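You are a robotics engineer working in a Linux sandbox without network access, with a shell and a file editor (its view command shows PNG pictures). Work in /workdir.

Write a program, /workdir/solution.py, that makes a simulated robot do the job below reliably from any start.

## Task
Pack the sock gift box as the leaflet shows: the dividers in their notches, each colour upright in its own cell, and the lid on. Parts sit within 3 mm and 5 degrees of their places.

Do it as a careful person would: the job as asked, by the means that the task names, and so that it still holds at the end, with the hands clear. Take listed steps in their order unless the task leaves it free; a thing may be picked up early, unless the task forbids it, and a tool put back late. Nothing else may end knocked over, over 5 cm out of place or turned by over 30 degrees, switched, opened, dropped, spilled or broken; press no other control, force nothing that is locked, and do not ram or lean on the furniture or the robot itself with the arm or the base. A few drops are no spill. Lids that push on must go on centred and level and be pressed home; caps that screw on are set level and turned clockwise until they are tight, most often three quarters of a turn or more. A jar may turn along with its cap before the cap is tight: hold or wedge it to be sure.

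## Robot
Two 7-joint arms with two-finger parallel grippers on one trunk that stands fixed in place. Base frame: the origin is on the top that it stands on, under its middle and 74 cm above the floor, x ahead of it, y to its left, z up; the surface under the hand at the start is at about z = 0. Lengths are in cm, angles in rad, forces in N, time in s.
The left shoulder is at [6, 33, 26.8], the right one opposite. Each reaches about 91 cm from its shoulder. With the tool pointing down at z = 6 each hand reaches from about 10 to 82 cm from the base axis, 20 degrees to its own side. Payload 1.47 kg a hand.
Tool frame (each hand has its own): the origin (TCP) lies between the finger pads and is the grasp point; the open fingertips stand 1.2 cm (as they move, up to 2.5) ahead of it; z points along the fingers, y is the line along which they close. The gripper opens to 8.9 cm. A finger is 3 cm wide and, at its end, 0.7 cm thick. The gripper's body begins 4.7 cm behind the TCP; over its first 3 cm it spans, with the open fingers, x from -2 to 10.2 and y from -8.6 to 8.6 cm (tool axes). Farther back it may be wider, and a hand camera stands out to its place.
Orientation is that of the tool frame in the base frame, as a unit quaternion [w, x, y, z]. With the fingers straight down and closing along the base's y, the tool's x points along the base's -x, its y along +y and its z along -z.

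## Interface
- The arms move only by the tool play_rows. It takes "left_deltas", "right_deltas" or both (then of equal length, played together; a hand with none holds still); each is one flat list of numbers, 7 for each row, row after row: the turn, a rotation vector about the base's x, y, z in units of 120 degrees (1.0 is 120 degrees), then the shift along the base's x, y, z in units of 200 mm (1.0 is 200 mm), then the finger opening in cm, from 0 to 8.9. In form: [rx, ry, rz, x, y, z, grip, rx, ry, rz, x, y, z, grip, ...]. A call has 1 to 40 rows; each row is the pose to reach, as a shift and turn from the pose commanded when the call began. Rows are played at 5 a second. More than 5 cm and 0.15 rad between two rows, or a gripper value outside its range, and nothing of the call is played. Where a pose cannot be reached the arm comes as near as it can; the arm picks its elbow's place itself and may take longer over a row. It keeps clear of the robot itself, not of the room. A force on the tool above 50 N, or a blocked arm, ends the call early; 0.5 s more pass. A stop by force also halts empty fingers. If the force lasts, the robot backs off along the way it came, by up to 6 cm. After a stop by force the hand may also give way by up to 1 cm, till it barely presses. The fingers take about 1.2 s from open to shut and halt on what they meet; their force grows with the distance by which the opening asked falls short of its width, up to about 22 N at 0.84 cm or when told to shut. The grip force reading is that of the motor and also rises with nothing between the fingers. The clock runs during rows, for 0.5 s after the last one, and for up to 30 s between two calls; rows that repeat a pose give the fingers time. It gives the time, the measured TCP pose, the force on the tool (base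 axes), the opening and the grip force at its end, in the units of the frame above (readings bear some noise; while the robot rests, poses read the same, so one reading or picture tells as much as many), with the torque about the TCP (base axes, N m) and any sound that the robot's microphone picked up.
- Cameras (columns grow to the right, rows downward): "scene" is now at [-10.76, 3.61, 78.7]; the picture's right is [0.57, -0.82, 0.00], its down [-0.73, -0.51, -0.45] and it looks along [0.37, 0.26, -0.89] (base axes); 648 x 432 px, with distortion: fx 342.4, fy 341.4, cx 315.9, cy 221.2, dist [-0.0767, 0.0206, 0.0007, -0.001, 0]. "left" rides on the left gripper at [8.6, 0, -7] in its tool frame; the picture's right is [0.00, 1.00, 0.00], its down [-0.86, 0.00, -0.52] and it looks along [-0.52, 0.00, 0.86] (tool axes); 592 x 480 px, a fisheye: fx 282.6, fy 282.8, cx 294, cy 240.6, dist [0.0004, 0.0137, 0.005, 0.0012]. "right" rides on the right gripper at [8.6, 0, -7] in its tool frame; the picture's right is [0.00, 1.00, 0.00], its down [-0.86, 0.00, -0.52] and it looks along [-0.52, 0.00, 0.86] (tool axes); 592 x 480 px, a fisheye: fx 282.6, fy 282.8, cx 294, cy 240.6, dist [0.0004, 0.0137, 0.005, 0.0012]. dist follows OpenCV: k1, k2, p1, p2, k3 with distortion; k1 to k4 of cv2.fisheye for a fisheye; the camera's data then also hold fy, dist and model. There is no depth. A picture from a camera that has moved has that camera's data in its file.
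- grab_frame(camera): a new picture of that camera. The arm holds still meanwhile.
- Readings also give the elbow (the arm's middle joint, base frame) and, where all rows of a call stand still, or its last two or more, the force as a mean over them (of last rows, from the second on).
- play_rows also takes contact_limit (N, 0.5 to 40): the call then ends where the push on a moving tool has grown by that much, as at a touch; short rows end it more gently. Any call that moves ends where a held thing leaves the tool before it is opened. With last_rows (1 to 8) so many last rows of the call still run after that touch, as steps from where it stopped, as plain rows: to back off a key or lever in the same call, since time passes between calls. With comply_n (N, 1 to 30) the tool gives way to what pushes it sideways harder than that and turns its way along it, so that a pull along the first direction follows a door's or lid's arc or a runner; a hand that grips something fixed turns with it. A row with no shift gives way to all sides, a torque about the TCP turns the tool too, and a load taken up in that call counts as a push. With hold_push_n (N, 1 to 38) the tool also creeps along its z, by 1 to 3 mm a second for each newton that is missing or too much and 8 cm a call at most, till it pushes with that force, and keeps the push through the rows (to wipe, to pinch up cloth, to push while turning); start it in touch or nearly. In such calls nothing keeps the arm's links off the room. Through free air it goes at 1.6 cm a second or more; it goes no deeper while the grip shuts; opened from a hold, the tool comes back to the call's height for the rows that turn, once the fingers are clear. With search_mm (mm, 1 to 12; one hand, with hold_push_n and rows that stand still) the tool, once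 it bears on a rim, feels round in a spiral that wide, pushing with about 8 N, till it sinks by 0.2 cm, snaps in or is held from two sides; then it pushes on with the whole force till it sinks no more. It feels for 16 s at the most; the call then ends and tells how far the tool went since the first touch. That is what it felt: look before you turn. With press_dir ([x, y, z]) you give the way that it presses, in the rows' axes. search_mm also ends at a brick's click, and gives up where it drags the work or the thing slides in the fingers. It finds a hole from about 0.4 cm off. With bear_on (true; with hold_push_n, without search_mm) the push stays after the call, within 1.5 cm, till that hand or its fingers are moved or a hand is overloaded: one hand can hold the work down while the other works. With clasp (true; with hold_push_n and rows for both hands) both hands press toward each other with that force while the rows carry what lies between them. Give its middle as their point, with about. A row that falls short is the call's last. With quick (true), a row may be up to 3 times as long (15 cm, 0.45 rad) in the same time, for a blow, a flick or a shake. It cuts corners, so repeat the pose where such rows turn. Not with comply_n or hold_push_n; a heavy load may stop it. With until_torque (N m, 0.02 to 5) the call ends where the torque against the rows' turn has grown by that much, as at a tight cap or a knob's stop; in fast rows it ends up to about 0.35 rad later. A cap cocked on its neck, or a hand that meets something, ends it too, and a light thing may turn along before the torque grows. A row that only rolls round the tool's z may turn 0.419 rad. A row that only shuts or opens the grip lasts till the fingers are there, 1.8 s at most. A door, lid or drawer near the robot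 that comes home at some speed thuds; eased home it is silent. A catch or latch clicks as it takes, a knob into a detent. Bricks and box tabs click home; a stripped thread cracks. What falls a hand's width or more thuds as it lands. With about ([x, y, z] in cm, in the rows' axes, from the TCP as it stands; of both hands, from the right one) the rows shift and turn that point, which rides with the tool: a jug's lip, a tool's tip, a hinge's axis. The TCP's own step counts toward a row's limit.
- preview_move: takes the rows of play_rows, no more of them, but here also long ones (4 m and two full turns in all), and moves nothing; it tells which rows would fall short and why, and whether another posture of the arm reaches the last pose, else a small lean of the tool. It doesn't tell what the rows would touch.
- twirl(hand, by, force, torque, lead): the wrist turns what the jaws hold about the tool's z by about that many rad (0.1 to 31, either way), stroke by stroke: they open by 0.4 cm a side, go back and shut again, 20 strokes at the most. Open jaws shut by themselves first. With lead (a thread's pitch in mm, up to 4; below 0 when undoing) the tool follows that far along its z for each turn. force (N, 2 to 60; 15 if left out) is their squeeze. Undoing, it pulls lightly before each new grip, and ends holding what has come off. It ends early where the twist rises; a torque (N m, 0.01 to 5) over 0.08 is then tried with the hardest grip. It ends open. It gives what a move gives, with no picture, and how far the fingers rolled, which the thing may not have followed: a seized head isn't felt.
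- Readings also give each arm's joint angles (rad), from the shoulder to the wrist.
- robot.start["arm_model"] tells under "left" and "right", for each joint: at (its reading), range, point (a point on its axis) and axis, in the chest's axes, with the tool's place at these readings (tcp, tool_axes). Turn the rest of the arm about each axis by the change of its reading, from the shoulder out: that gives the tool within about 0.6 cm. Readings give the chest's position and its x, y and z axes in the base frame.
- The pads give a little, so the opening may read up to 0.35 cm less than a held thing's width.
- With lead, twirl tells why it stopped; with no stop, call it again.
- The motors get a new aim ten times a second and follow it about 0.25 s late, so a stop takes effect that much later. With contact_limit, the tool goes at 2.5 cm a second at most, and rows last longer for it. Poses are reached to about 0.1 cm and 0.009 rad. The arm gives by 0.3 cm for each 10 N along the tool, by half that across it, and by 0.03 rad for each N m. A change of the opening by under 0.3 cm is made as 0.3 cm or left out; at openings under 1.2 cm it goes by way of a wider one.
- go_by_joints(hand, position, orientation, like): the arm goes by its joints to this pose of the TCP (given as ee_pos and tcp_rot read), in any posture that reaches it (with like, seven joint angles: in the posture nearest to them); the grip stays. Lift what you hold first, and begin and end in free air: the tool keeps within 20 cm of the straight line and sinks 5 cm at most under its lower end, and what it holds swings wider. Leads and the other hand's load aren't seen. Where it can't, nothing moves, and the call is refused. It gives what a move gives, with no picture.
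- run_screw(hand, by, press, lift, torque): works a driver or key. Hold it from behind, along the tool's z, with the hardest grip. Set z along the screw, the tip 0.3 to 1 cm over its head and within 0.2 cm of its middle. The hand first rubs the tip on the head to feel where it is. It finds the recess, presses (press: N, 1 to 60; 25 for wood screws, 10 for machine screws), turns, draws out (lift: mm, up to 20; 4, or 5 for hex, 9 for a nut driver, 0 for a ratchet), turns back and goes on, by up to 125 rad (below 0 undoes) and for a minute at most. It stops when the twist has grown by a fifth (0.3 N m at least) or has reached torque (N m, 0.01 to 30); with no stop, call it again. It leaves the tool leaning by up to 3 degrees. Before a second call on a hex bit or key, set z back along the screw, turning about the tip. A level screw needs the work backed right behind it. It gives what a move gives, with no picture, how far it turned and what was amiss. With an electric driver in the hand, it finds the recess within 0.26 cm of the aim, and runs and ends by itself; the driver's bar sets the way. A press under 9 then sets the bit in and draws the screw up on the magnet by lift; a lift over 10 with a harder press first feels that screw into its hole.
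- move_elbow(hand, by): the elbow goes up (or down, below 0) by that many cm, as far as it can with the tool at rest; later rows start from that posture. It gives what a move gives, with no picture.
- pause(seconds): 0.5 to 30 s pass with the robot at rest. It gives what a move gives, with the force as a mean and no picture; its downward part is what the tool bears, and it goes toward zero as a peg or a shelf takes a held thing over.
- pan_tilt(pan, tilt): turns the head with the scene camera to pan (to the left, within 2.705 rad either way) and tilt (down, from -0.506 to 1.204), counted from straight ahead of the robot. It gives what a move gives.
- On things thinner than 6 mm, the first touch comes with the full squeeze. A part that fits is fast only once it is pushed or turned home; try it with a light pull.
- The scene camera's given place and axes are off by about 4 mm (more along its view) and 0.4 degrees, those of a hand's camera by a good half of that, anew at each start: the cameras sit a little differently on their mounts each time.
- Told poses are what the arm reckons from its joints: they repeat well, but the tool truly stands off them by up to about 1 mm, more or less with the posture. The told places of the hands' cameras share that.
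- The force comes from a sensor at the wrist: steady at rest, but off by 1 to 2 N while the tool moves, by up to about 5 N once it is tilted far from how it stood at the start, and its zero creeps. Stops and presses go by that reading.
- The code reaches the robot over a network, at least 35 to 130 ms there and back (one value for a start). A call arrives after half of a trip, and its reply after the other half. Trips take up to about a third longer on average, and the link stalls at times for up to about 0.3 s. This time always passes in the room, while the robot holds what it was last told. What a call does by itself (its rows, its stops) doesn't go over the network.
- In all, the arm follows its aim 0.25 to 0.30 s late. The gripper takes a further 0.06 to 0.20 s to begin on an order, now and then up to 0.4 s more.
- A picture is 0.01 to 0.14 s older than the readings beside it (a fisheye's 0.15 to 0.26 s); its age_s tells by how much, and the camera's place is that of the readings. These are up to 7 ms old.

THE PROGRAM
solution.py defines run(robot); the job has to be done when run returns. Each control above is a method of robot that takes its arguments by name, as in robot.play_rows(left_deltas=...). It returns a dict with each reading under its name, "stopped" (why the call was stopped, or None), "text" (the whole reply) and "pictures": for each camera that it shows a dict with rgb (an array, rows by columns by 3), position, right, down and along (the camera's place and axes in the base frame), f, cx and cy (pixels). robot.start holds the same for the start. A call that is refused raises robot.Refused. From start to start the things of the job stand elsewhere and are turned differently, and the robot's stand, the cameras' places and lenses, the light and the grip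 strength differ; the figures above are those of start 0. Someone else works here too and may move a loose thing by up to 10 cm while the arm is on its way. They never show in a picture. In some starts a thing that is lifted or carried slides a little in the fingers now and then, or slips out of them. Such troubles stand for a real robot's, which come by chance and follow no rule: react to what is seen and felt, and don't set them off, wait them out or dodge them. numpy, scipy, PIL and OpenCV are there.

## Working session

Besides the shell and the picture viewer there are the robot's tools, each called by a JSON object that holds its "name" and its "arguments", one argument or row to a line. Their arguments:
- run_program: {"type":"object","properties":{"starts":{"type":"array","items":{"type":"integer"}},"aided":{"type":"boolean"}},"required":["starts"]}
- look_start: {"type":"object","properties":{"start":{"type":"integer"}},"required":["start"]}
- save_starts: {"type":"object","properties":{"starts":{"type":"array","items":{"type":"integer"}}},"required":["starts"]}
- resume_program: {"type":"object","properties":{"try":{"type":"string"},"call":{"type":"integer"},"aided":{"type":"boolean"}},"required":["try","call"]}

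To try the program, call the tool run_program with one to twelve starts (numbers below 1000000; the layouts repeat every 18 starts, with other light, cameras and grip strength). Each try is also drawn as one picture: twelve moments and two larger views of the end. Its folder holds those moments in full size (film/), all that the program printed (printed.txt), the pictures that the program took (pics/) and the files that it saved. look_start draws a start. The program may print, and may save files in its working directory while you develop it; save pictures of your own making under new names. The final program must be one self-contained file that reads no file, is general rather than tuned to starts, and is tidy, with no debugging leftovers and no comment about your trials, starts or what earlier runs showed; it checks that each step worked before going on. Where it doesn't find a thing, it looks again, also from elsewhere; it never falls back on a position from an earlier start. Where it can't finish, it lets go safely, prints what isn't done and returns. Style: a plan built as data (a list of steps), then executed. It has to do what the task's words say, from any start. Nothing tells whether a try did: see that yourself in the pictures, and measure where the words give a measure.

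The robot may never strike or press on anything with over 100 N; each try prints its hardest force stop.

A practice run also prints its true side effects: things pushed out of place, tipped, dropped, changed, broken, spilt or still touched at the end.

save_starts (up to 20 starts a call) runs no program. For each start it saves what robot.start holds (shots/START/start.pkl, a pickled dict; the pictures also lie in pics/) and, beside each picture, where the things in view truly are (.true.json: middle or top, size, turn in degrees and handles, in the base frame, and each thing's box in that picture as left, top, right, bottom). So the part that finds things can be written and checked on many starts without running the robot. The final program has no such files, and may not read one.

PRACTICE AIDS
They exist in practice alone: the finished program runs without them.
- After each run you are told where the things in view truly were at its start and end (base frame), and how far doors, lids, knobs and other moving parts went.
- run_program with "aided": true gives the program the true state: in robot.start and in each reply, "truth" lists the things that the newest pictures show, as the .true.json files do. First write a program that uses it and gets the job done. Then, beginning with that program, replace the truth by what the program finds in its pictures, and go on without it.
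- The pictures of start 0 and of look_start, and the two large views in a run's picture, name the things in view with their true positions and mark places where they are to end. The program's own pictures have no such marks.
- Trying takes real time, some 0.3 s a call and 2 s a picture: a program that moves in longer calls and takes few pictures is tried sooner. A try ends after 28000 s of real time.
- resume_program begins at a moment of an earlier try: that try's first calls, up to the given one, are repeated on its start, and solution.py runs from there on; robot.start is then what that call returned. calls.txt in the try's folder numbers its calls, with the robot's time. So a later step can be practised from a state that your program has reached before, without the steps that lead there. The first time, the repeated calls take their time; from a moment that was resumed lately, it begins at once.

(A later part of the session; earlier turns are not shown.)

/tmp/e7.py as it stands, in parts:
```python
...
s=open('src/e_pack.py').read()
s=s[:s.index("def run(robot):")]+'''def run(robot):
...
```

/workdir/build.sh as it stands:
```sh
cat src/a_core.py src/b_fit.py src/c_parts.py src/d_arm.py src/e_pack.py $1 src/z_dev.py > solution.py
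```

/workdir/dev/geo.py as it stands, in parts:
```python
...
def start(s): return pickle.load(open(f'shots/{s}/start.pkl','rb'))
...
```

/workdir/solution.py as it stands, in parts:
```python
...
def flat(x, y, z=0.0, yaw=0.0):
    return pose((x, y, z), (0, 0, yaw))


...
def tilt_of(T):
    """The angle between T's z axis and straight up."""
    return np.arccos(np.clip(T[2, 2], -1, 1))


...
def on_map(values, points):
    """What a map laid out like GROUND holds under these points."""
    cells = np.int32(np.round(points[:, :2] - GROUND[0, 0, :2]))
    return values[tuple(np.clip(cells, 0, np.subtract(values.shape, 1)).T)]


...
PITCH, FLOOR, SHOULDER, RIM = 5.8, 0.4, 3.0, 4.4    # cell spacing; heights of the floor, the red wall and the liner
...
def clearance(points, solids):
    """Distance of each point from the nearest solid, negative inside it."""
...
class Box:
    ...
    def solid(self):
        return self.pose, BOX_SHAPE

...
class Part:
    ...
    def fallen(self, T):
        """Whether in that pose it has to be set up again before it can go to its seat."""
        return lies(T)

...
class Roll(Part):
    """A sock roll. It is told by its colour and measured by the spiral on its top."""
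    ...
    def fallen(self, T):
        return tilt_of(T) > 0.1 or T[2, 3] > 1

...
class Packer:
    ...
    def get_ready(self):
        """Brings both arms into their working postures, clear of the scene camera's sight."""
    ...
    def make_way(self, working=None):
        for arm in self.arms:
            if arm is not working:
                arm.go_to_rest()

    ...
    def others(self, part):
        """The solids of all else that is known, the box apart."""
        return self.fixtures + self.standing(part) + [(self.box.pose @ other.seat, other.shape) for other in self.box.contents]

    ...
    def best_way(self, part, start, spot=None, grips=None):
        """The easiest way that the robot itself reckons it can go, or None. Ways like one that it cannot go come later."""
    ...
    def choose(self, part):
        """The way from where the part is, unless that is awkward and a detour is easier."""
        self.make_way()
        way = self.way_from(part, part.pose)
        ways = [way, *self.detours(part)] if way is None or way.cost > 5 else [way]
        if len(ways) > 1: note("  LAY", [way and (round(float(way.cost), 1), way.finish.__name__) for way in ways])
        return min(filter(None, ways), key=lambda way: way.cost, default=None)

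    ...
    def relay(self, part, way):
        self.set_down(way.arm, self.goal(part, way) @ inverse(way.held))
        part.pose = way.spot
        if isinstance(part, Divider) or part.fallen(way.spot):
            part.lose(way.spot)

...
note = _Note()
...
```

```bash
cd /workdir && grep -v "spiral\|box \[\|match\|check\|in hand" runs/049_start90/notes.txt | cut -c1-120 | head -20; cp -r src src_v12; grep -A3 "start 90" /dev/null; ls runs/049_start90/film
```

```text
16 calibrated right [ 2.32  1.59  0.   -0.67  1.97  0.28 -0.03 -0.03 -0.  ] [(310, 310), (287, 300), (251, 257), (240, 3
27 calibrated left [ 1.09 -2.57  0.01  1.02 -0.63 -3.19  0.01  0.01 -0.  ] [(300, 312), (312, 312), (194, 292), (239, 29
27 calibrated left [ 1.09 -2.57  0.01  1.02 -0.63 -3.19  0.01  0.01 -0.  ] [(300, 312), (312, 312), (195, 292), (239, 29
27 calibrated left [ 1.09 -2.57  0.01  1.02 -0.63 -3.19  0.01  0.01 -0.  ] [(300, 312), (312, 312), (194, 292), (239, 29
27 calibrated left [ 1.09 -2.57  0.01  1.02 -0.63 -3.19  0.01  0.01 -0.  ] [(300, 312), (312, 312), (194, 292), (239, 29
27 calibrated left [ 1.09 -2.57  0.01  1.02 -0.64 -3.19  0.01  0.01 -0.  ] [(300, 312), (312, 312), (194, 292), (239, 29
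27 calibrated left [ 1.09 -2.57  0.01  1.02 -0.63 -3.19  0.01  0.01 -0.  ] [(300, 312), (312, 312), (193, 292), (239, 29
27 calibrated left [ 1.09 -2.57  0.01  1.02 -0.63 -3.19  0.01  0.01 -0.  ] [(300, 312), (312, 312), (194, 292), (239, 29
27 calibrated left [ 1.09 -2.57  0.01  1.02 -0.63 -3.19  0.01  0.01 -0.  ] [(300, 312), (312, 312), (195, 292), (239, 29
27 calibrated left [ 1.09 -2.57  0.01  1.02 -0.63 -3.19  0.01  0.01 -0.  ] [(300, 312), (312, 312), (193, 292), (239, 29
27 TROUBLE the left camera's pictures of the box do not agree
40 calibrated left [ 1.05 -2.3  -0.    0.52 -0.31 -3.19  0.02  0.02  0.02] [(298, 312), (312, 312), (243, 292), (239, 29
42 calibrated head [-0.02  0.96 -0.48] [-0.02  0.43  0.2  -0.01 -0.   -0.  ] 0.8397435897435898
58 green roll left cost 1.1  after 1
105 green roll right cost 1.1  
155 green roll right cost 1.1  
193 green roll right cost 16.2 relay after 19
193   LAY [None, (18.4, 'relay')]
211 green roll right cost 1.1  
234 white roll left cost 1.7  after 2
00_689s.png
01_714s.png
02_757s.png
03_794s.png
04_794s.png
05_837s.png
06_861s.png
07_950s.png
08_998s.png
09_1045s.png
10_1102s.png
11_1145s.png
```

```bash
cd /workdir && cat > dev/exp5.py <<'E'

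note.limit = 9000
def _exp(robot):
    part = Roll("green", flat(1.5 * PITCH, 0.5 * PITCH, FLOOR))
    p = Packer(robot, [part]); note.packer = p
    p.get_ready()
    p.box.pose = flat(23.4, 29.6, 0, np.radians(-92))
    for xy in ((1,22),(2,19),(0,15),(2,10),(7.5,3),(8,0),(7.5,-3),(3,-8),(0,-12),(2,-22),(10,23.5),(7,23),(13,25),(52,5),(54,15),(45,-28),(35,-29),(15,-24)):
        part.pose = flat(*xy); n = len(robot._log)
        for arm in p.arms: arm.failed_poses = []
        way = p.choose(part)
        print(xy, len(robot._log) - n, way and (way.arm.name, round(float(way.cost), 1), way.finish.__name__, round(np.pi - tilt_of(way.grip), 2)))
_run = _exp
E
sh build.sh; cat dev/exp5.py >> solution.py
```

```text
(no output)
```

{"name": "run_program", "arguments": {
  "starts": [90],
  "aided": true
}}

```text
start 90: the program ran to its end; ended at 82 s after 588 calls; force stops 0; side effects: none; picture: runs/050_start90/film.png
truly, at the start (base frame, cm): sock box middle [24.7, 30.0, 2.2], turned -92.0 degrees; long divider middle [22.4, 62.0, 3.1], turned -57.0 degrees; short divider middle [13.9, 56.4, 3.1], turned -57.0 degrees; short divider middle [16.7, 58.3, 3.1], turned -57.0 degrees; short divider middle [19.6, 60.1, 3.1], turned -57.0 degrees; red sock roll middle [33.8, -7.6, 3.1], turned -63.0 degrees; orange sock roll middle [18.1, -6.3, 3.1], turned -25.0 degrees; yellow sock roll middle [38.0, 1.1, 3.1], turned 19.0 degrees; green sock roll middle [11.6, 21.7, 3.1], turned 77.0 degrees; white sock roll middle [26.2, 11.9, 3.1], turned 93.0 degrees; blue sock roll middle [39.0, 12.3, 3.1], turned 144.0 degrees; pink sock roll middle [16.8, 4.1, 3.1], turned 166.0 degrees; purple sock roll middle [25.2, 3.9, 3.1], turned -109.0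 degrees; sock box lid middle [40.7, 31.1, 3.2], turned -89.0 degrees; slotted block middle [18.1, 59.2, 1.2], turned -57.0 degrees; taped stock carton middle [58.0, -21.0, 6.5], turned -88.0 degrees
truly, at the end (base frame, cm): sock box middle [24.7, 30.0, 2.2], turned -92.0 degrees; long divider middle [22.4, 62.0, 3.1], turned -57.0 degrees; short divider middle [13.9, 56.4, 3.1], turned -57.0 degrees; short divider middle [16.7, 58.3, 3.1], turned -57.0 degrees; short divider middle [19.6, 60.1, 3.1], turned -57.0 degrees; red sock roll middle [33.8, -7.6, 3.1], turned -63.0 degrees; orange sock roll middle [18.1, -6.3, 3.1], turned -25.0 degrees; yellow sock roll middle [38.0, 1.1, 3.1], turned 19.0 degrees; green sock roll middle [11.6, 21.7, 3.1], turned 77.0 degrees; white sock roll middle [26.2, 11.9, 3.1], turned 93.0 degrees; blue sock roll middle [39.0, 12.3, 3.1], turned 144.0 degrees; pink sock roll middle [16.8, 4.1, 3.1], turned 166.0 degrees; purple sock roll middle [25.2, 3.9, 3.1], turned -109.0 degrees; sock box lid middle [40.7, 31.1, 3.2], turned -89.0 degrees; slotted block middle [18.1, 59.2, 1.2], turned -57.0 degrees; taped stock carton middle [58.0, -21.0, 6.5], turned -88.0 degrees
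(1, 22) 9 ('left', 4.3, 'put_in', np.float64(0.26))
(2, 19) 10 ('left', 2.4, 'put_in', np.float64(0.0))
(0, 15) 2 ('left', 1.1, 'put_in', np.float64(0.0))
(2, 10) 7 ('right', 2.2, 'put_in', np.float64(0.0))
(7.5, 3) 2 ('right', 2.2, 'put_in', np.float64(0.0))
(8, 0) 2 ('right', 2.0, 'put_in', np.float64(0.0))
(7.5, -3) 2 ('right', 2.2, 'put_in', np.float64(0.0))
(3, -8) 2 ('right', 3.3, 'put_in', np.float64(0.0))
(0, -12) 363 ('right', 6.0, 'relay', np.float64(0.7))
(2, -22) 119 ('right', 10.4, 'relay', np.float64(0.7))
(10, 23.5) 15 ('right', 5.9, 'relay', np.float64(0.7))
(7, 23) 16 ('right', 5.7, 'relay', np.float64(0.7))
(13, 25) 21 ('right', 7.5, 'relay', np.float64(1.0))
(52, 5) 2 ('right', 1.1, 'put_in', np.float64(0.0))
(54, 15) 2 ('right', 1.8, 'put_in', np.float64(0.0))
(45, -28) 2 ('right', 1.1, 'put_in', np.float64(0.0))
(35, -29) 2 ('right', 1.1, 'put_in', np.float64(0.0))
(15, -24) 5 ('right', 5.2, 'relay', np.float64(0.7))
cpu 24
```

```bash
cd /workdir && cat dev/moves.py | head -30; grep -lE "DROPS" runs/*/notes.txt | wc -l; for f in runs/0[2-4]*/notes.txt; do grep -hE "BOX MOVED|MOVED|not where it was" $f | head -1; done | sed 's/^[0-9]* //; s/\[.*//' | sort | uniq -c | sort -rn
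```

```text
import sys,geo,numpy as np
for run in sys.argv[2:]:
    log,F=geo.runlog(run); last=None; out=[]
    for i,(n,kw,r) in enumerate(log):
        if n!='grab_frame' or not isinstance(r,dict): continue
        for t in r.get('truth',[]):
            if t['name']==sys.argv[1]:
                c=np.array(t['centre'][:2]+[t['yaw']/8])
                if last is not None and np.abs(c-last[1]).max()>.25: out.append(f"{last[0]}->{i}: {np.round((c-last[1])*[1,1,8],1)}")
                last=(i,c)
    print(run,'; '.join(out))
136
      9 TROUBLE the white roll is not where it was
      6 TROUBLE the red roll is not where it was
      5 TROUBLE the short divider is not where it was
      5 MOVED (scene) yellow roll 
      4 TROUBLE the yellow roll is not where it was
      4 BOX MOVED 
      3 TROUBLE the green roll is not where it was
      2 TROUBLE the red is not where it was
      2 TROUBLE the orange roll is not where it was
      2 TROUBLE the long divider is not where it was
      2 TROUBLE the blue roll is not where it was
      1 TROUBLE the yellow is not where it was
      1 TROUBLE the white is not where it was
      1 TROUBLE the orange is not where it was
      1 TROUBLE the lid is not where it was
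      1 TROUBLE the blue is not where it was
      1 MOVED (scene) red roll 
      1 MOVED (scene) pink 
      1 MOVED (scene) orange 
      1 BOX MOVED (scene) 
```

```bash
cd /workdir && cat > dev/shift.py <<'E'

# ---- development only: rolls are shifted by the robot itself, and it then forgets that
note.limit = 2500
_pick0 = Packer.pick; _done = set(); _g = []
def _pick(s, part, way):
    if not _g: _g.append(np.random.default_rng(int(note.r.start['pictures']['scene']['rgb'].sum())))
    g = _g[0]
    if isinstance(part, Roll) and part.name not in _done and not part.fallen(part.pose):
        _done.add(part.name)
        if g.random() < 0.6:
            old = part.pose; kept = [list(a.failed_poses) for a in s.arms]
            a = g.uniform(0, 2 * np.pi, 60); P = old[:3, 3] * [1, 1, 0] + g.uniform(6, 10, (60, 1)) * np.column_stack([np.cos(a), np.sin(a), 0 * a])
            room = clearance(P + Z, s.others(part) + s.rack + [s.box.solid()]) - 2.4
            back = on_map(s.backdrop, P)
            ok = (room > 0.7) & (P[:, 0] > 0) & (back > 4.5)
            hard = np.minimum(room, back - 3) + g.uniform(0, 1.5, 60) + 0.05 * P[:, 0]
            for k in [k for k in np.argsort(hard) if ok[k]][:3]:
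                w = s.best_way(part, old, flat(*P[k, :2]))
                if w:
                    note('SHIFT', part.name, old[:2, 3], P[k, :2], 'room %.1f' % room[k])
                    _pick0(s, part, w); s.relay(part, w); s.make_way()
                    break
            part.pose, part.near = old, None
            for arm, f in zip(s.arms, kept): arm.failed_poses = f
    return _pick0(s, part, way)
Packer.pick = _pick
E
sh build.sh; cat dev/shift.py >> solution.py
```

```text
(no output)
```

{"name": "run_program", "arguments": {
  "starts": [127,128,129,130,131,132,133,134,135,144],
  "aided": true
}}

```text
start 127: the program ran to its end; ended at 1691 s after 819 calls; force stops 0; side effects: none; picture: runs/051_start127/film.png
truly, at the start (base frame, cm): sock box middle [26.8, 31.5, 2.2], turned -91.0 degrees; long divider middle [27.1, 57.1, 3.1], turned -115.0 degrees; short divider middle [17.9, 61.4, 3.1], turned -115.0 degrees; short divider middle [21.0, 60.0, 3.1], turned -115.0 degrees; short divider middle [24.1, 58.6, 3.1], turned -115.0 degrees; red sock roll middle [33.0, -8.9, 3.1], turned -94.0 degrees; orange sock roll middle [20.0, -5.8, 3.1], turned -44.0 degrees; yellow sock roll middle [38.2, -0.3, 3.1], turned -9.0 degrees; green sock roll middle [18.9, 12.7, 3.1], turned 27.0 degrees; white sock roll middle [30.0, 11.9, 3.1], turned 106.0 degrees; blue sock roll middle [46.9, 13.5, 3.1], turned 145.0 degrees; pink sock roll middle [10.8, 3.6, 3.1], turned -171.0 degrees; purple sock roll middle [28.7, 3.5, 3.1], turned -104.0 degrees; sock box lid middle [43.3, 34.2, 3.2], turned -97.0 degrees; slotted block middle [22.5, 59.3, 1.2], turned -115.0 degrees; taped stock carton middle [58.0, -21.0, 6.5], turned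 -88.0 degrees
truly, at the end (base frame, cm): sock box middle [24.9, 31.9, 2.2], turned -91.0 degrees; long divider middle [24.9, 31.9, 2.3], turned -91.0 degrees; short divider middle [24.9, 37.7, 2.3], turned 179.0 degrees; short divider middle [25.0, 31.9, 2.3], turned 179.0 degrees; short divider middle [24.9, 26.2, 2.3], turned 180.0 degrees; red sock roll middle [27.9, 40.6, 3.5], turned -49.0 degrees; orange sock roll middle [27.8, 34.7, 3.5], turned -30.0 degrees; yellow sock roll middle [27.8, 29.0, 3.5], turned 50.0 degrees; green sock roll middle [27.8, 23.2, 3.5], turned 41.0 degrees; white sock roll middle [22.1, 40.7, 3.5], turned 139.0 degrees; blue sock roll middle [22.0, 34.8, 3.5], turned 100.0 degrees; pink sock roll middle [21.9, 29.2, 3.5], turned 128.0 degrees; purple sock roll middle [21.9, 23.4, 3.5], turned -89.0 degrees; sock box lid middle [25.0, 31.9, 6.2], turned -91.0 degrees; slotted block middle [22.6, 59.2, 1.2], turned -116.0 degrees; taped stock carton middle [58.0, -21.0, 6.5], turned -88.0 degrees
The box is packed and closed.
cpu 80

start 128: the program ran to its end; ended at 1356 s after 635 calls; force stops 0; side effects: none; picture: runs/051_start128/film.png
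truly, at the start (base frame, cm): sock box middle [22.9, 26.6, 2.2], turned -79.0 degrees; long divider middle [37.7, 56.5, 3.1], turned -90.0 degrees; short divider middle [27.5, 56.5, 3.1], turned -90.0 degrees; short divider middle [30.9, 56.5, 3.1], turned -90.0 degrees; short divider middle [34.3, 56.5, 3.1], turned -90.0 degrees; red sock roll middle [39.7, -10.8, 3.1], turned -105.0 degrees; orange sock roll middle [25.5, -13.0, 3.1], turned -80.0 degrees; yellow sock roll middle [40.3, -2.3, 3.1], turned 14.0 degrees; green sock roll middle [16.9, 8.9, 3.1], turned 74.0 degrees; white sock roll middle [30.4, 7.5, 3.1], turned 98.0 degrees; blue sock roll middle [38.8, 6.5, 3.1], turned 161.0 degrees; pink sock roll middle [11.8, -1.3, 3.1], turned -153.0 degrees; purple sock roll middle [23.6, -4.4, 3.1], turned -151.0 degrees; sock box lid middle [42.3, 26.2, 3.2], turned -93.0 degrees; leaflet middle [62.4, 25.0, 13.3], turned -90.0 degrees; taped stock carton middle [58.0, -26.0, 6.5], turned -88.0 degrees
truly, at the end (base frame, cm): sock box middle [23.9, 26.7, 2.2], turned -79.0 degrees; long divider middle [23.9, 26.7, 2.3], turned -79.0 degrees; short divider middle [22.9, 32.4, 2.3], turned -169.0 degrees; short divider middle [24.0, 26.8, 2.3], turned -169.0 degrees; short divider middle [25.1, 21.0, 2.3], turned 11.0 degrees; red sock roll middle [25.1, 35.8, 3.5], turned 41.0 degrees; orange sock roll middle [26.2, 30.1, 3.5], turned -53.0 degrees; yellow sock roll middle [27.4, 24.4, 3.5], turned -6.0 degrees; green sock roll middle [28.5, 18.7, 3.5], turned 84.0 degrees; white sock roll middle [19.4, 34.6, 3.5], turned 155.0 degrees; blue sock roll middle [20.5, 29.1, 3.5], turned -174.0 degrees; pink sock roll middle [21.7, 23.4, 3.5], turned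 83.0 degrees; purple sock roll middle [22.8, 17.6, 3.5], turned -140.0 degrees; sock box lid middle [23.9, 26.6, 6.2], turned -79.0 degrees; slotted block middle [32.6, 56.5, 1.2], turned -90.0 degrees; taped stock carton middle [58.0, -26.0, 6.5], turned -88.0 degrees
The box is packed and closed.
cpu 59

start 129: the program ran to its end; ended at 1197 s after 549 calls; force stops 0; side effects: none; picture: runs/051_start129/film.png
truly, at the start (base frame, cm): sock box middle [23.2, 15.5, 2.2], turned -95.0 degrees; long divider middle [35.4, 44.6, 3.1], turned -92.0 degrees; short divider middle [25.2, 44.9, 3.1], turned -92.0 degrees; short divider middle [28.6, 44.8, 3.1], turned -92.0 degrees; short divider middle [32.0, 44.7, 3.1], turned -92.0 degrees; red sock roll middle [37.0, -20.8, 3.1], turned -75.0 degrees; orange sock roll middle [9.0, -8.1, 3.1], turned -51.0 degrees; yellow sock roll middle [40.1, -12.4, 3.1], turned 22.0 degrees; green sock roll middle [21.1, -2.5, 3.1], turned 43.0 degrees; white sock roll middle [29.9, -1.4, 3.1], turned 96.0 degrees; blue sock roll middle [42.1, -1.3, 3.1], turned 170.0 degrees; pink sock roll middle [21.4, -12.9, 3.1], turned 169.0 degrees; purple sock roll middle [30.0, -12.8, 3.1], turned -115.0 degrees; sock box lid middle [40.4, 17.7, 3.2], turned -91.0 degrees; leaflet middle [60.6, 12.4, 13.3], turned -90.0 degrees; slotted block middle [30.3, 44.7, 1.2], turned -92.0 degrees
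truly, at the end (base frame, cm): sock box middle [22.2, 15.7, 2.2], turned -95.0 degrees; long divider middle [22.2, 15.7, 2.3], turned -95.0 degrees; short divider middle [22.7, 21.5, 2.3], turned 175.0 degrees; short divider middle [21.7, 10.0, 2.3], turned 175.0 degrees; short divider middle [22.2, 15.7, 2.3], turned 175.0 degrees; red sock roll middle [25.8, 24.2, 3.5], turned -50.0 degrees; orange sock roll middle [25.2, 18.4, 3.5], turned -72.0 degrees; yellow sock roll middle [24.9, 12.5, 3.5], turned 44.0 degrees; green sock roll middle [24.5, 6.8, 3.5], turned 38.0 degrees; white sock roll middle [20.1, 24.6, 3.5], turned 60.0 degrees; blue sock roll middle [19.5, 18.8, 3.5], turned 60.0 degrees; pink sock roll middle [19.1, 13.0, 3.5], turned -166.0 degrees; purple sock roll middle [18.7, 7.3, 3.5], turned -89.0 degrees; sock box lid middle [22.1, 15.7, 6.2], turned -95.0 degrees; taped stock carton middle [58.0, -36.0, 6.5], turned -88.0 degrees; slotted block middle [30.4, 44.7, 1.2], turned -92.0 degrees
The box is packed and closed.
cpu 47

start 130: the program ran to its end; ended at 1018 s after 476 calls; force stops 0; side effects: none; picture: runs/051_start130/film.png
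truly, at the start (base frame, cm): sock box middle [25.5, 20.0, 2.2], turned -90.0 degrees; long divider middle [23.4, 45.3, 3.1], turned -72.0 degrees; short divider middle [13.7, 42.2, 3.1], turned -72.0 degrees; short divider middle [17.0, 43.2, 3.1], turned -72.0 degrees; short divider middle [20.2, 44.3, 3.1], turned -72.0 degrees; red sock roll middle [30.4, -15.7, 3.1], turned -75.0 degrees; orange sock roll middle [21.1, -14.2, 3.1], turned -61.0 degrees; yellow sock roll middle [45.9, -3.4, 3.1], turned -8.0 degrees; green sock roll middle [11.8, 1.7, 3.1], turned 17.0 degrees; white sock roll middle [26.4, 2.1, 3.1], turned 125.0 degrees; blue sock roll middle [44.6, 8.3, 3.1], turned 142.0 degrees; pink sock roll middle [21.7, -5.9, 3.1], turned -171.0 degrees; purple sock roll middle [35.1, -8.0, 3.1], turned -115.0 degrees; sock box lid middle [42.2, 27.2, 3.2], turned -97.0 degrees; leaflet middle [62.6, 16.7, 13.3], turned -90.0 degrees; slotted block middle [18.6, 43.7, 1.2], turned -72.0 degrees
truly, at the end (base frame, cm): sock box middle [24.6, 19.6, 2.2], turned -91.0 degrees; long divider middle [24.6, 19.6, 2.3], turned -90.0 degrees; short divider middle [24.7, 25.4, 2.3], turned 179.0 degrees; short divider middle [24.6, 19.6, 2.3], turned 179.0 degrees; short divider middle [24.5, 13.8, 2.3], turned 179.0 degrees; red sock roll middle [27.5, 28.2, 3.5], turned -45.0 degrees; orange sock roll middle [27.4, 22.4, 3.5], turned -67.0 degrees; yellow sock roll middle [27.5, 16.6, 3.5], turned -88.0 degrees; green sock roll middle [27.4, 10.8, 3.5], turned -58.0 degrees; white sock roll middle [21.8, 28.3, 3.5], turned 139.0 degrees; blue sock roll middle [21.7, 22.5, 3.5], turned 52.0 degrees; pink sock roll middle [21.6, 16.7, 3.5], turned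 -156.0 degrees; purple sock roll middle [21.6, 10.9, 3.5], turned -85.0 degrees; sock box lid middle [24.6, 19.6, 6.2], turned -91.0 degrees; slotted block middle [18.6, 43.7, 1.2], turned -72.0 degrees; taped stock carton middle [58.0, -31.0, 6.5], turned -88.0 degrees
The box is packed and closed.
cpu 42

start 131: the program ran to its end; ended at 1092 s after 545 calls; force stops 0; side effects: none; picture: runs/051_start131/film.png
truly, at the start (base frame, cm): sock box middle [26.6, 31.3, 2.2], turned -91.0 degrees; long divider middle [38.3, 61.4, 3.1], turned -87.0 degrees; short divider middle [28.1, 60.9, 3.1], turned -87.0 degrees; short divider middle [31.5, 61.0, 3.1], turned -87.0 degrees; short divider middle [34.9, 61.2, 3.1], turned -87.0 degrees; red sock roll middle [34.5, -4.4, 3.1], turned -105.0 degrees; orange sock roll middle [24.3, -4.9, 3.1], turned -23.0 degrees; yellow sock roll middle [47.5, 3.9, 3.1], turned -15.0 degrees; green sock roll middle [10.6, 15.4, 3.1], turned 30.0 degrees; white sock roll middle [26.8, 11.7, 3.1], turned 98.0 degrees; blue sock roll middle [40.7, 13.7, 3.1], turned 123.0 degrees; pink sock roll middle [15.9, 3.2, 3.1], turned 155.0 degrees; purple sock roll middle [37.0, 5.3, 3.1], turned -126.0 degrees; sock box lid middle [42.5, 32.0, 3.2], turned -90.0 degrees; slotted block middle [33.2, 61.1, 1.2], turned -87.0 degrees; leaflet middle [61.0, 29.9, 13.3], turned -90.0 degrees
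truly, at the end (base frame, cm): sock box middle [25.6, 31.7, 2.2], turned -90.0 degrees; long divider middle [25.6, 31.7, 2.3], turned -90.0 degrees; short divider middle [25.6, 37.5, 2.3], turned 180.0 degrees; short divider middle [25.6, 25.9, 2.3], turned 180.0 degrees; short divider middle [25.7, 31.7, 2.3], turned 0.0 degrees; red sock roll middle [28.5, 40.5, 3.5], turned -15.0 degrees; orange sock roll middle [28.4, 34.6, 3.5], turned -8.0 degrees; yellow sock roll middle [28.5, 28.8, 3.5], turned 15.0 degrees; green sock roll middle [28.5, 23.1, 3.5], turned 120.0 degrees; white sock roll middle [22.8, 40.4, 3.5], turned 173.0 degrees; blue sock roll middle [22.8, 34.6, 3.5], turned 168.0 degrees; pink sock roll middle [22.7, 28.9, 3.5], turned 124.0 degrees; purple sock roll middle [22.7, 23.1, 3.5], turned -96.0 degrees; sock box lid middle [25.6, 31.7, 6.2], turned -90.0 degrees; slotted block middle [33.2, 61.1, 1.2], turned -87.0 degrees; taped stock carton middle [58.0, -21.0, 6.5], turned -88.0 degrees
The box is packed and closed.
cpu 54

start 132: the program ran to its end; ended at 1310 s after 623 calls; force stops 0; side effects: none; picture: runs/051_start132/film.png
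truly, at the start (base frame, cm): sock box middle [24.2, 20.1, 2.2], turned -80.0 degrees; long divider middle [22.9, 46.3, 3.1], turned -126.0 degrees; short divider middle [14.7, 52.3, 3.1], turned -126.0 degrees; short divider middle [17.4, 50.3, 3.1], turned -126.0 degrees; short divider middle [20.2, 48.3, 3.1], turned -126.0 degrees; red sock roll middle [35.9, -16.5, 3.1], turned -72.0 degrees; orange sock roll middle [27.2, -14.8, 3.1], turned -59.0 degrees; yellow sock roll middle [47.8, -1.6, 3.1], turned 7.0 degrees; green sock roll middle [10.2, 2.8, 3.1], turned 73.0 degrees; white sock roll middle [29.5, 2.6, 3.1], turned 95.0 degrees; blue sock roll middle [43.7, 7.8, 3.1], turned 165.0 degrees; pink sock roll middle [11.9, -8.0, 3.1], turned 155.0 degrees; purple sock roll middle [30.0, -5.6, 3.1], turned -105.0 degrees; sock box lid middle [42.3, 25.3, 3.2], turned -90.0 degrees; leaflet middle [61.9, 18.4, 13.3], turned -91.0 degrees; taped stock carton middle [58.0, -31.0, 6.5], turned -88.0 degrees
truly, at the end (base frame, cm): sock box middle [24.3, 20.1, 2.2], turned -79.0 degrees; long divider middle [24.4, 20.1, 2.3], turned 101.0 degrees; short divider middle [23.3, 25.8, 2.3], turned -169.0 degrees; short divider middle [24.4, 20.2, 2.3], turned -169.0 degrees; short divider middle [25.4, 14.5, 2.3], turned -169.0 degrees; red sock roll middle [25.7, 29.3, 3.5], turned -61.0 degrees; orange sock roll middle [26.7, 23.5, 3.5], turned -19.0 degrees; yellow sock roll middle [27.8, 17.8, 3.5], turned -103.0 degrees; green sock roll middle [28.8, 12.2, 3.5], turned -99.0 degrees; white sock roll middle [19.9, 28.3, 3.5], turned 121.0 degrees; blue sock roll middle [21.0, 22.5, 3.5], turned -170.0 degrees; pink sock roll middle [22.1, 16.9,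 3.5], turned 146.0 degrees; purple sock roll middle [23.2, 11.2, 3.5], turned -79.0 degrees; sock box lid middle [24.4, 20.2, 6.2], turned -79.0 degrees; slotted block middle [18.8, 49.3, 1.2], turned -127.0 degrees; taped stock carton middle [58.0, -31.0, 6.5], turned -88.0 degrees
The box is packed and closed.
cpu 64

start 133: the program ran to its end; ended at 847 s after 467 calls; force stops 0; side effects: none; picture: runs/051_start133/film.png
truly, at the start (base frame, cm): sock box middle [25.0, 21.0, 2.2], turned -97.0 degrees; long divider middle [22.1, 49.5, 3.1], turned -53.0 degrees; short divider middle [14.0, 43.3, 3.1], turned -53.0 degrees; short divider middle [16.7, 45.3, 3.1], turned -53.0 degrees; short divider middle [19.4, 47.4, 3.1], turned -53.0 degrees; red sock roll middle [33.0, -14.2, 3.1], turned -95.0 degrees; orange sock roll middle [21.9, -14.0, 3.1], turned -79.0 degrees; yellow sock roll middle [45.8, -7.0, 3.1], turned 2.0 degrees; green sock roll middle [21.1, 2.8, 3.1], turned 58.0 degrees; white sock roll middle [29.5, 2.0, 3.1], turned 93.0 degrees; blue sock roll middle [42.7, 1.7, 3.1], turned 121.0 degrees; pink sock roll middle [14.0, -6.6, 3.1], turned -143.0 degrees; purple sock roll middle [30.0, -6.5, 3.1], turned -121.0 degrees; sock box lid middle [41.9, 20.9, 3.2], turned -93.0 degrees; leaflet middle [61.3, 20.3, 13.3], turned -90.0 degrees; slotted block middle [18.0, 46.4, 1.2], turned -53.0 degrees
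truly, at the end (base frame, cm): sock box middle [24.7, 32.4, 5.0], turned -67.0 degrees; long divider middle [24.8, 32.3, 5.0], turned -67.0 degrees; short divider middle [20.4, 66.7, 1.9], turned -126.0 degrees; red sock roll middle [33.0, -14.2, 3.1], turned -95.0 degrees; orange sock roll middle [21.9, -14.0, 3.1], turned -79.0 degrees; yellow sock roll middle [45.8, -7.0, 3.1], turned 2.0 degrees; green sock roll middle [21.1, 2.8, 3.1], turned 58.0 degrees; white sock roll middle [29.5, 2.0, 3.1], turned 93.0 degrees; blue sock roll middle [42.7, 1.7, 3.1], turned 121.0 degrees; pink sock roll middle [14.0, -6.6, 3.1], turned -143.0 degrees; purple sock roll middle [30.0, -6.5, 3.1], turned -121.0 degrees; sock box lid middle [43.5, 18.0, 3.2], turned -95.0 degrees; slotted block middle [18.1, 46.7, 1.2], turned -55.0 degrees; taped stock carton middle [58.0, -31.0, 6.5], turned -88.0 degrees
Stopped: the box is not in sight. Not done: set a short divider into its notches; set a short divider into its notches; set a short divider into its notches; stand the red roll in its cell; stand the orange roll in its cell; stand the yellow roll in its cell; stand the green roll in its cell; stand the white roll in its cell; stand the blue roll in its cell; stand the pink roll in its cell; stand the purple roll in its cell; see that every roll stands in its cell; put the lid on; take the hands clear.
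cpu 54

start 134: the program ran to its end; ended at 1263 s after 586 calls; force stops 0; side effects: none; picture: runs/051_start134/film.png
truly, at the start (base frame, cm): sock box middle [25.2, 23.9, 2.2], turned -90.0 degrees; long divider middle [24.5, 52.2, 3.1], turned -111.0 degrees; short divider middle [15.0, 55.8, 3.1], turned -111.0 degrees; short divider middle [18.2, 54.6, 3.1], turned -111.0 degrees; short divider middle [21.4, 53.4, 3.1], turned -111.0 degrees; red sock roll middle [36.5, -10.5, 3.1], turned -94.0 degrees; orange sock roll middle [17.3, -13.4, 3.1], turned -69.0 degrees; yellow sock roll middle [43.8, -1.4, 3.1], turned -4.0 degrees; green sock roll middle [11.9, 10.5, 3.1], turned 69.0 degrees; white sock roll middle [24.5, 6.5, 3.1], turned 94.0 degrees; blue sock roll middle [44.4, 12.5, 3.1], turned 119.0 degrees; pink sock roll middle [32.2, 6.7, 3.1], turned -173.0 degrees; purple sock roll middle [26.7, -4.9, 3.1], turned -97.0 degrees; sock box lid middle [40.9, 31.9, 3.2], turned -87.0 degrees; leaflet middle [60.6, 18.8, 13.3], turned -89.0 degrees; slotted block middle [19.8, 54.0, 1.2], turned -111.0 degrees
truly, at the end (base frame, cm): sock box middle [24.2, 23.4, 2.2], turned -90.0 degrees; long divider middle [24.3, 23.4, 2.3], turned 91.0 degrees; short divider middle [24.2, 29.2, 2.3], turned -179.0 degrees; short divider middle [24.2, 23.4, 2.3], turned -180.0 degrees; short divider middle [24.3, 17.5, 2.3], turned -179.0 degrees; red sock roll middle [27.1, 32.1, 3.5], turned -48.0 degrees; orange sock roll middle [27.1, 26.3, 3.5], turned -70.0 degrees; yellow sock roll middle [27.2, 20.5, 3.5], turned -19.0 degrees; green sock roll middle [27.2, 14.8, 3.5], turned -5.0 degrees; white sock roll middle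 [21.2, 32.0, 3.5], turned 94.0 degrees; blue sock roll middle [21.3, 26.2, 3.5], turned -100.0 degrees; pink sock roll middle [21.3, 20.5, 3.5], turned -158.0 degrees; purple sock roll middle [21.4, 14.7, 3.5], turned -61.0 degrees; sock box lid middle [24.2, 23.3, 6.2], turned -90.0 degrees; slotted block middle [19.8, 54.0, 1.2], turned -111.0 degrees; taped stock carton middle [58.0, -26.0, 6.5], turned -88.0 degrees
The box is packed and closed.
cpu 52

start 135: the program ran to its end; ended at 1245 s after 583 calls; force stops 0; side effects: none; picture: runs/051_start135/film.png
truly, at the start (base frame, cm): sock box middle [24.8, 21.5, 2.2], turned -92.0 degrees; long divider middle [33.2, 49.3, 3.1], turned -117.0 degrees; short divider middle [24.0, 53.9, 3.1], turned -117.0 degrees; short divider middle [27.1, 52.3, 3.1], turned -117.0 degrees; short divider middle [30.1, 50.8, 3.1], turned -117.0 degrees; red sock roll middle [30.3, -16.5, 3.1], turned -116.0 degrees; orange sock roll middle [19.0, -14.9, 3.1], turned -44.0 degrees; yellow sock roll middle [38.8, -6.8, 3.1], turned 6.0 degrees; green sock roll middle [21.8, 3.0, 3.1], turned 62.0 degrees; white sock roll middle [30.0, 1.5, 3.1], turned 98.0 degrees; blue sock roll middle [41.7, 1.5, 3.1], turned 149.0 degrees; pink sock roll middle [18.4, -6.0, 3.1], turned -131.0 degrees; purple sock roll middle [27.7, -7.8, 3.1], turned -108.0 degrees; sock box lid middle [41.8, 19.9, 3.2], turned -83.0 degrees; leaflet middle [62.6, 18.1, 13.3], turned -90.0 degrees; slotted block middle [28.6, 51.6, 1.2], turned -117.0 degrees
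truly, at the end (base frame, cm): sock box middle [23.8, 21.2, 2.2], turned -92.0 degrees; long divider middle [23.8, 21.2, 2.3], turned -92.0 degrees; short divider middle [23.9, 27.0, 2.3], turned 178.0 degrees; short divider middle [23.8, 21.2, 2.3], turned 178.0 degrees; short divider middle [23.7, 15.4, 2.3], turned 179.0 degrees; red sock roll middle [27.0, 29.8, 3.5], turned -88.0 degrees; orange sock roll middle [26.7, 24.1, 3.5], turned -15.0 degrees; yellow sock roll middle [26.6, 18.3, 3.5], turned 34.0 degrees; green sock roll middle [26.5, 12.4, 3.5], turned 61.0 degrees; white sock roll middle [21.2, 30.0, 3.5], turned 36.0 degrees; blue sock roll middle [21.0, 24.1, 3.5], turned 147.0 degrees; pink sock roll middle [20.8, 18.3, 3.5], turned -117.0 degrees; purple sock roll middle [20.7, 12.6, 3.5], turned -80.0 degrees; sock box lid middle [23.8, 21.2, 6.2], turned -92.0 degrees; slotted block middle [28.6, 51.6, 1.2], turned -117.0 degrees; taped stock carton middle [58.0, -31.0, 6.5], turned -88.0 degrees
The box is packed and closed.
cpu 48

start 144: the program ran to its end; ended at 1403 s after 685 calls; force stops 0; side effects: none; picture: runs/051_start144/film.png
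truly, at the start (base frame, cm): sock box middle [24.7, 30.0, 2.2], turned -92.0 degrees; long divider middle [22.4, 62.0, 3.1], turned -57.0 degrees; short divider middle [13.9, 56.4, 3.1], turned -57.0 degrees; short divider middle [16.7, 58.3, 3.1], turned -57.0 degrees; short divider middle [19.6, 60.1, 3.1], turned -57.0 degrees; red sock roll middle [33.8, -7.6, 3.1], turned -63.0 degrees; orange sock roll middle [18.1, -6.3, 3.1], turned -25.0 degrees; yellow sock roll middle [38.0, 1.1, 3.1], turned 19.0 degrees; green sock roll middle [11.6, 21.7, 3.1], turned 77.0 degrees; white sock roll middle [26.2, 11.9, 3.1], turned 93.0 degrees; blue sock roll middle [39.0, 12.3, 3.1], turned 144.0 degrees; pink sock roll middle [16.8, 4.1, 3.1], turned 166.0 degrees; purple sock roll middle [25.2, 3.9, 3.1], turned -109.0 degrees; sock box lid middle [40.7, 31.1, 3.2], turned -89.0 degrees; leaflet middle [61.7, 34.1, 13.3], turned -87.0 degrees; slotted block middle [18.1, 59.2, 1.2], turned -57.0 degrees
truly, at the end (base frame, cm): sock box middle [23.9, 29.8, 2.2], turned -92.0 degrees; long divider middle [23.9, 29.8, 2.3], turned -92.0 degrees; short divider middle [24.1, 35.5, 2.3], turned 178.0 degrees; short divider middle [23.9, 29.8, 2.3], turned 178.0 degrees; short divider middle [23.7, 24.0, 2.3], turned 178.0 degrees; red sock roll middle [27.0, 38.3, 3.5], turned -35.0 degrees; orange sock roll middle [26.9, 32.6, 3.5], turned -13.0 degrees; yellow sock roll middle [26.7, 26.7, 3.5], turned 46.0 degrees; green sock roll middle [26.5, 20.9, 3.5], turned 156.0 degrees; white sock roll middle [21.4, 38.6, 3.5], turned 45.0 degrees; blue sock roll middle [21.2, 32.8, 3.5], turned -174.0 degrees; pink sock roll middle [21.0, 27.1, 3.5], turned 119.0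 degrees; purple sock roll middle [20.7, 21.3, 3.5], turned -98.0 degrees; sock box lid middle [23.9, 29.7, 6.2], turned -92.0 degrees; slotted block middle [18.2, 59.2, 1.2], turned -57.0 degrees; taped stock carton middle [58.0, -21.0, 6.5], turned -88.0 degrees
The box is packed and closed.
cpu 58
```

```bash
cd /workdir && grep -h SHIFT runs/051_*/notes.txt | wc -l; grep -v "spiral" runs/051_start133/notes.txt | cut -c1-150 | head -60
```

```text
46
6     box [0.62] [-0.21  0.14]
8     box [0.98] [ 0.66 -0.94]
10     box [1.00] [0.05 0.27]
12     box [0.92] [ 0.01 -0.23]
14     box [1.00] [ 0.21 -0.08]
14 calibrated right [-0.7   1.8   0.01  0.54  0.61 -0.7  -0.06  0.04  0.02] [(308, 312), (282, 283), (312, 312), (279, 287)]
19     box [1.00] [-0.08  0.16]
21     box [1.00] [ 0.27 -0.08]
23     box [1.00] [-0.28  0.09]
25     box [0.99] [-0.12 -0.29]
25 calibrated left [ 2.24  0.69  0.01 -2.18 -0.79 -0.52 -0.02 -0.    0.  ] [(312, 312), (288, 290), (291, 291), (290, 290)]
27     box [0.62] [-0.87  0.82]
27 calibrated head [ 0.34  1.02 -0.52] [ 0.11  0.41 -0.12 -0.01  0.   -0.  ] 0.8493589743589743
28     box [0.75] [-0.05  0.04]
30     top 0.95
30     top 1.00
30     top 1.00
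30     top 1.00
33 long divider left cost 0.1  
37     top 1.00
45     box [1.00] [-0.   -0.02]
46     box [0.75] [0.02 0.07]
46     support 0.86
46   SLID [-0.05  0.01  0.32] 2.3 err [ 0.03  0.08 -0.  ] tilt 2 vs 2.2
48     box [0.87] [-0.01  0.01]
49     box [0.72] [0.04 0.09]
49     support 0.86
49   SLID [-0.04  0.02  0.3 ] 2.6 err [-0.04  0.12 -0.04] tilt 0 vs 0.5
60     box [0.64] [ 0.47 -0.04]
61     box [0.84] [-0.01  0.14]
61     support 0.75
61   check (([ 0.  , -0.01,  0.1 ]), 'err [-0.09 -0.03  0.1 ] tilt 0 vs 0.2')
65 short divider left cost 2.7  
69     top 1.00
77     box [1.00] [0.02 0.08]
78     box [0.59] [-0.07  0.1 ]
78     box [0.60] [-0.05  0.1 ]
78     support 0.70
78   in hand [0.03 0.02 0.03] 0.2 err [-0.06  0.03 -0.02] tilt 0 vs 0.1
84   STOPPED 1.69 (0, 0) 4
85   STOPPED 1.43 (0, 0) 7
91 TROUBLE the box is not in sight
111     seek 0.75 6635 [0.7  0.72]
111     support 0.55 False
111   SEEK short divider [12.3  46.87  6.16] (([12.31, 46.69,  8.05]), 5) truth [([12.8, 46.8, 8.1], -86.0, 17), ([16.5, 45.8, 3.9], -53.0, 10), ([19.
123     seek 0.75 2320 [0.65 0.71 0.65 0.79]
123     support 0.62 False
123   SEEK short divider [12.3  46.83  6.19] (([12.31, 46.65,  8.08]), 5) truth [([12.8, 46.8, 8.1], -86.0, 17), ([16.5, 45.8, 3.9], -53.0, 10), ([19.
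137 short divider left cost 8.1  after 5
141     top 1.00
153 TROUBLE the box is not in sight
162 TROUBLE the box is not in sight
182     seek 0.73 7714 [0.65 0.72]
182     support 0.63 False
182   SEEK short divider [12.6  46.91  7.06] (([12.63, 46.14,  8.8 ]), 24) truth [([13.1, 46.0, 8.8], -88.0, 28), ([16.4, 46.5, 3.4], -53.0, 9), ([19.
193     seek 0.70 6076 [0.62 0.71 0.61 0.68]
193     support 0.61 False
193   SEEK short divider [12.58 46.82  7.04] (([12.61, 46.07,  8.78]), 24) truth [([13.1, 46.0, 8.8], -88.0, 28), ([16.4, 46.5, 3.4], -53.0, 9), ([19.
200 short divider left cost 4.3  after 2
208 SLIP short divider left [25.3  22.98 14.87]
```

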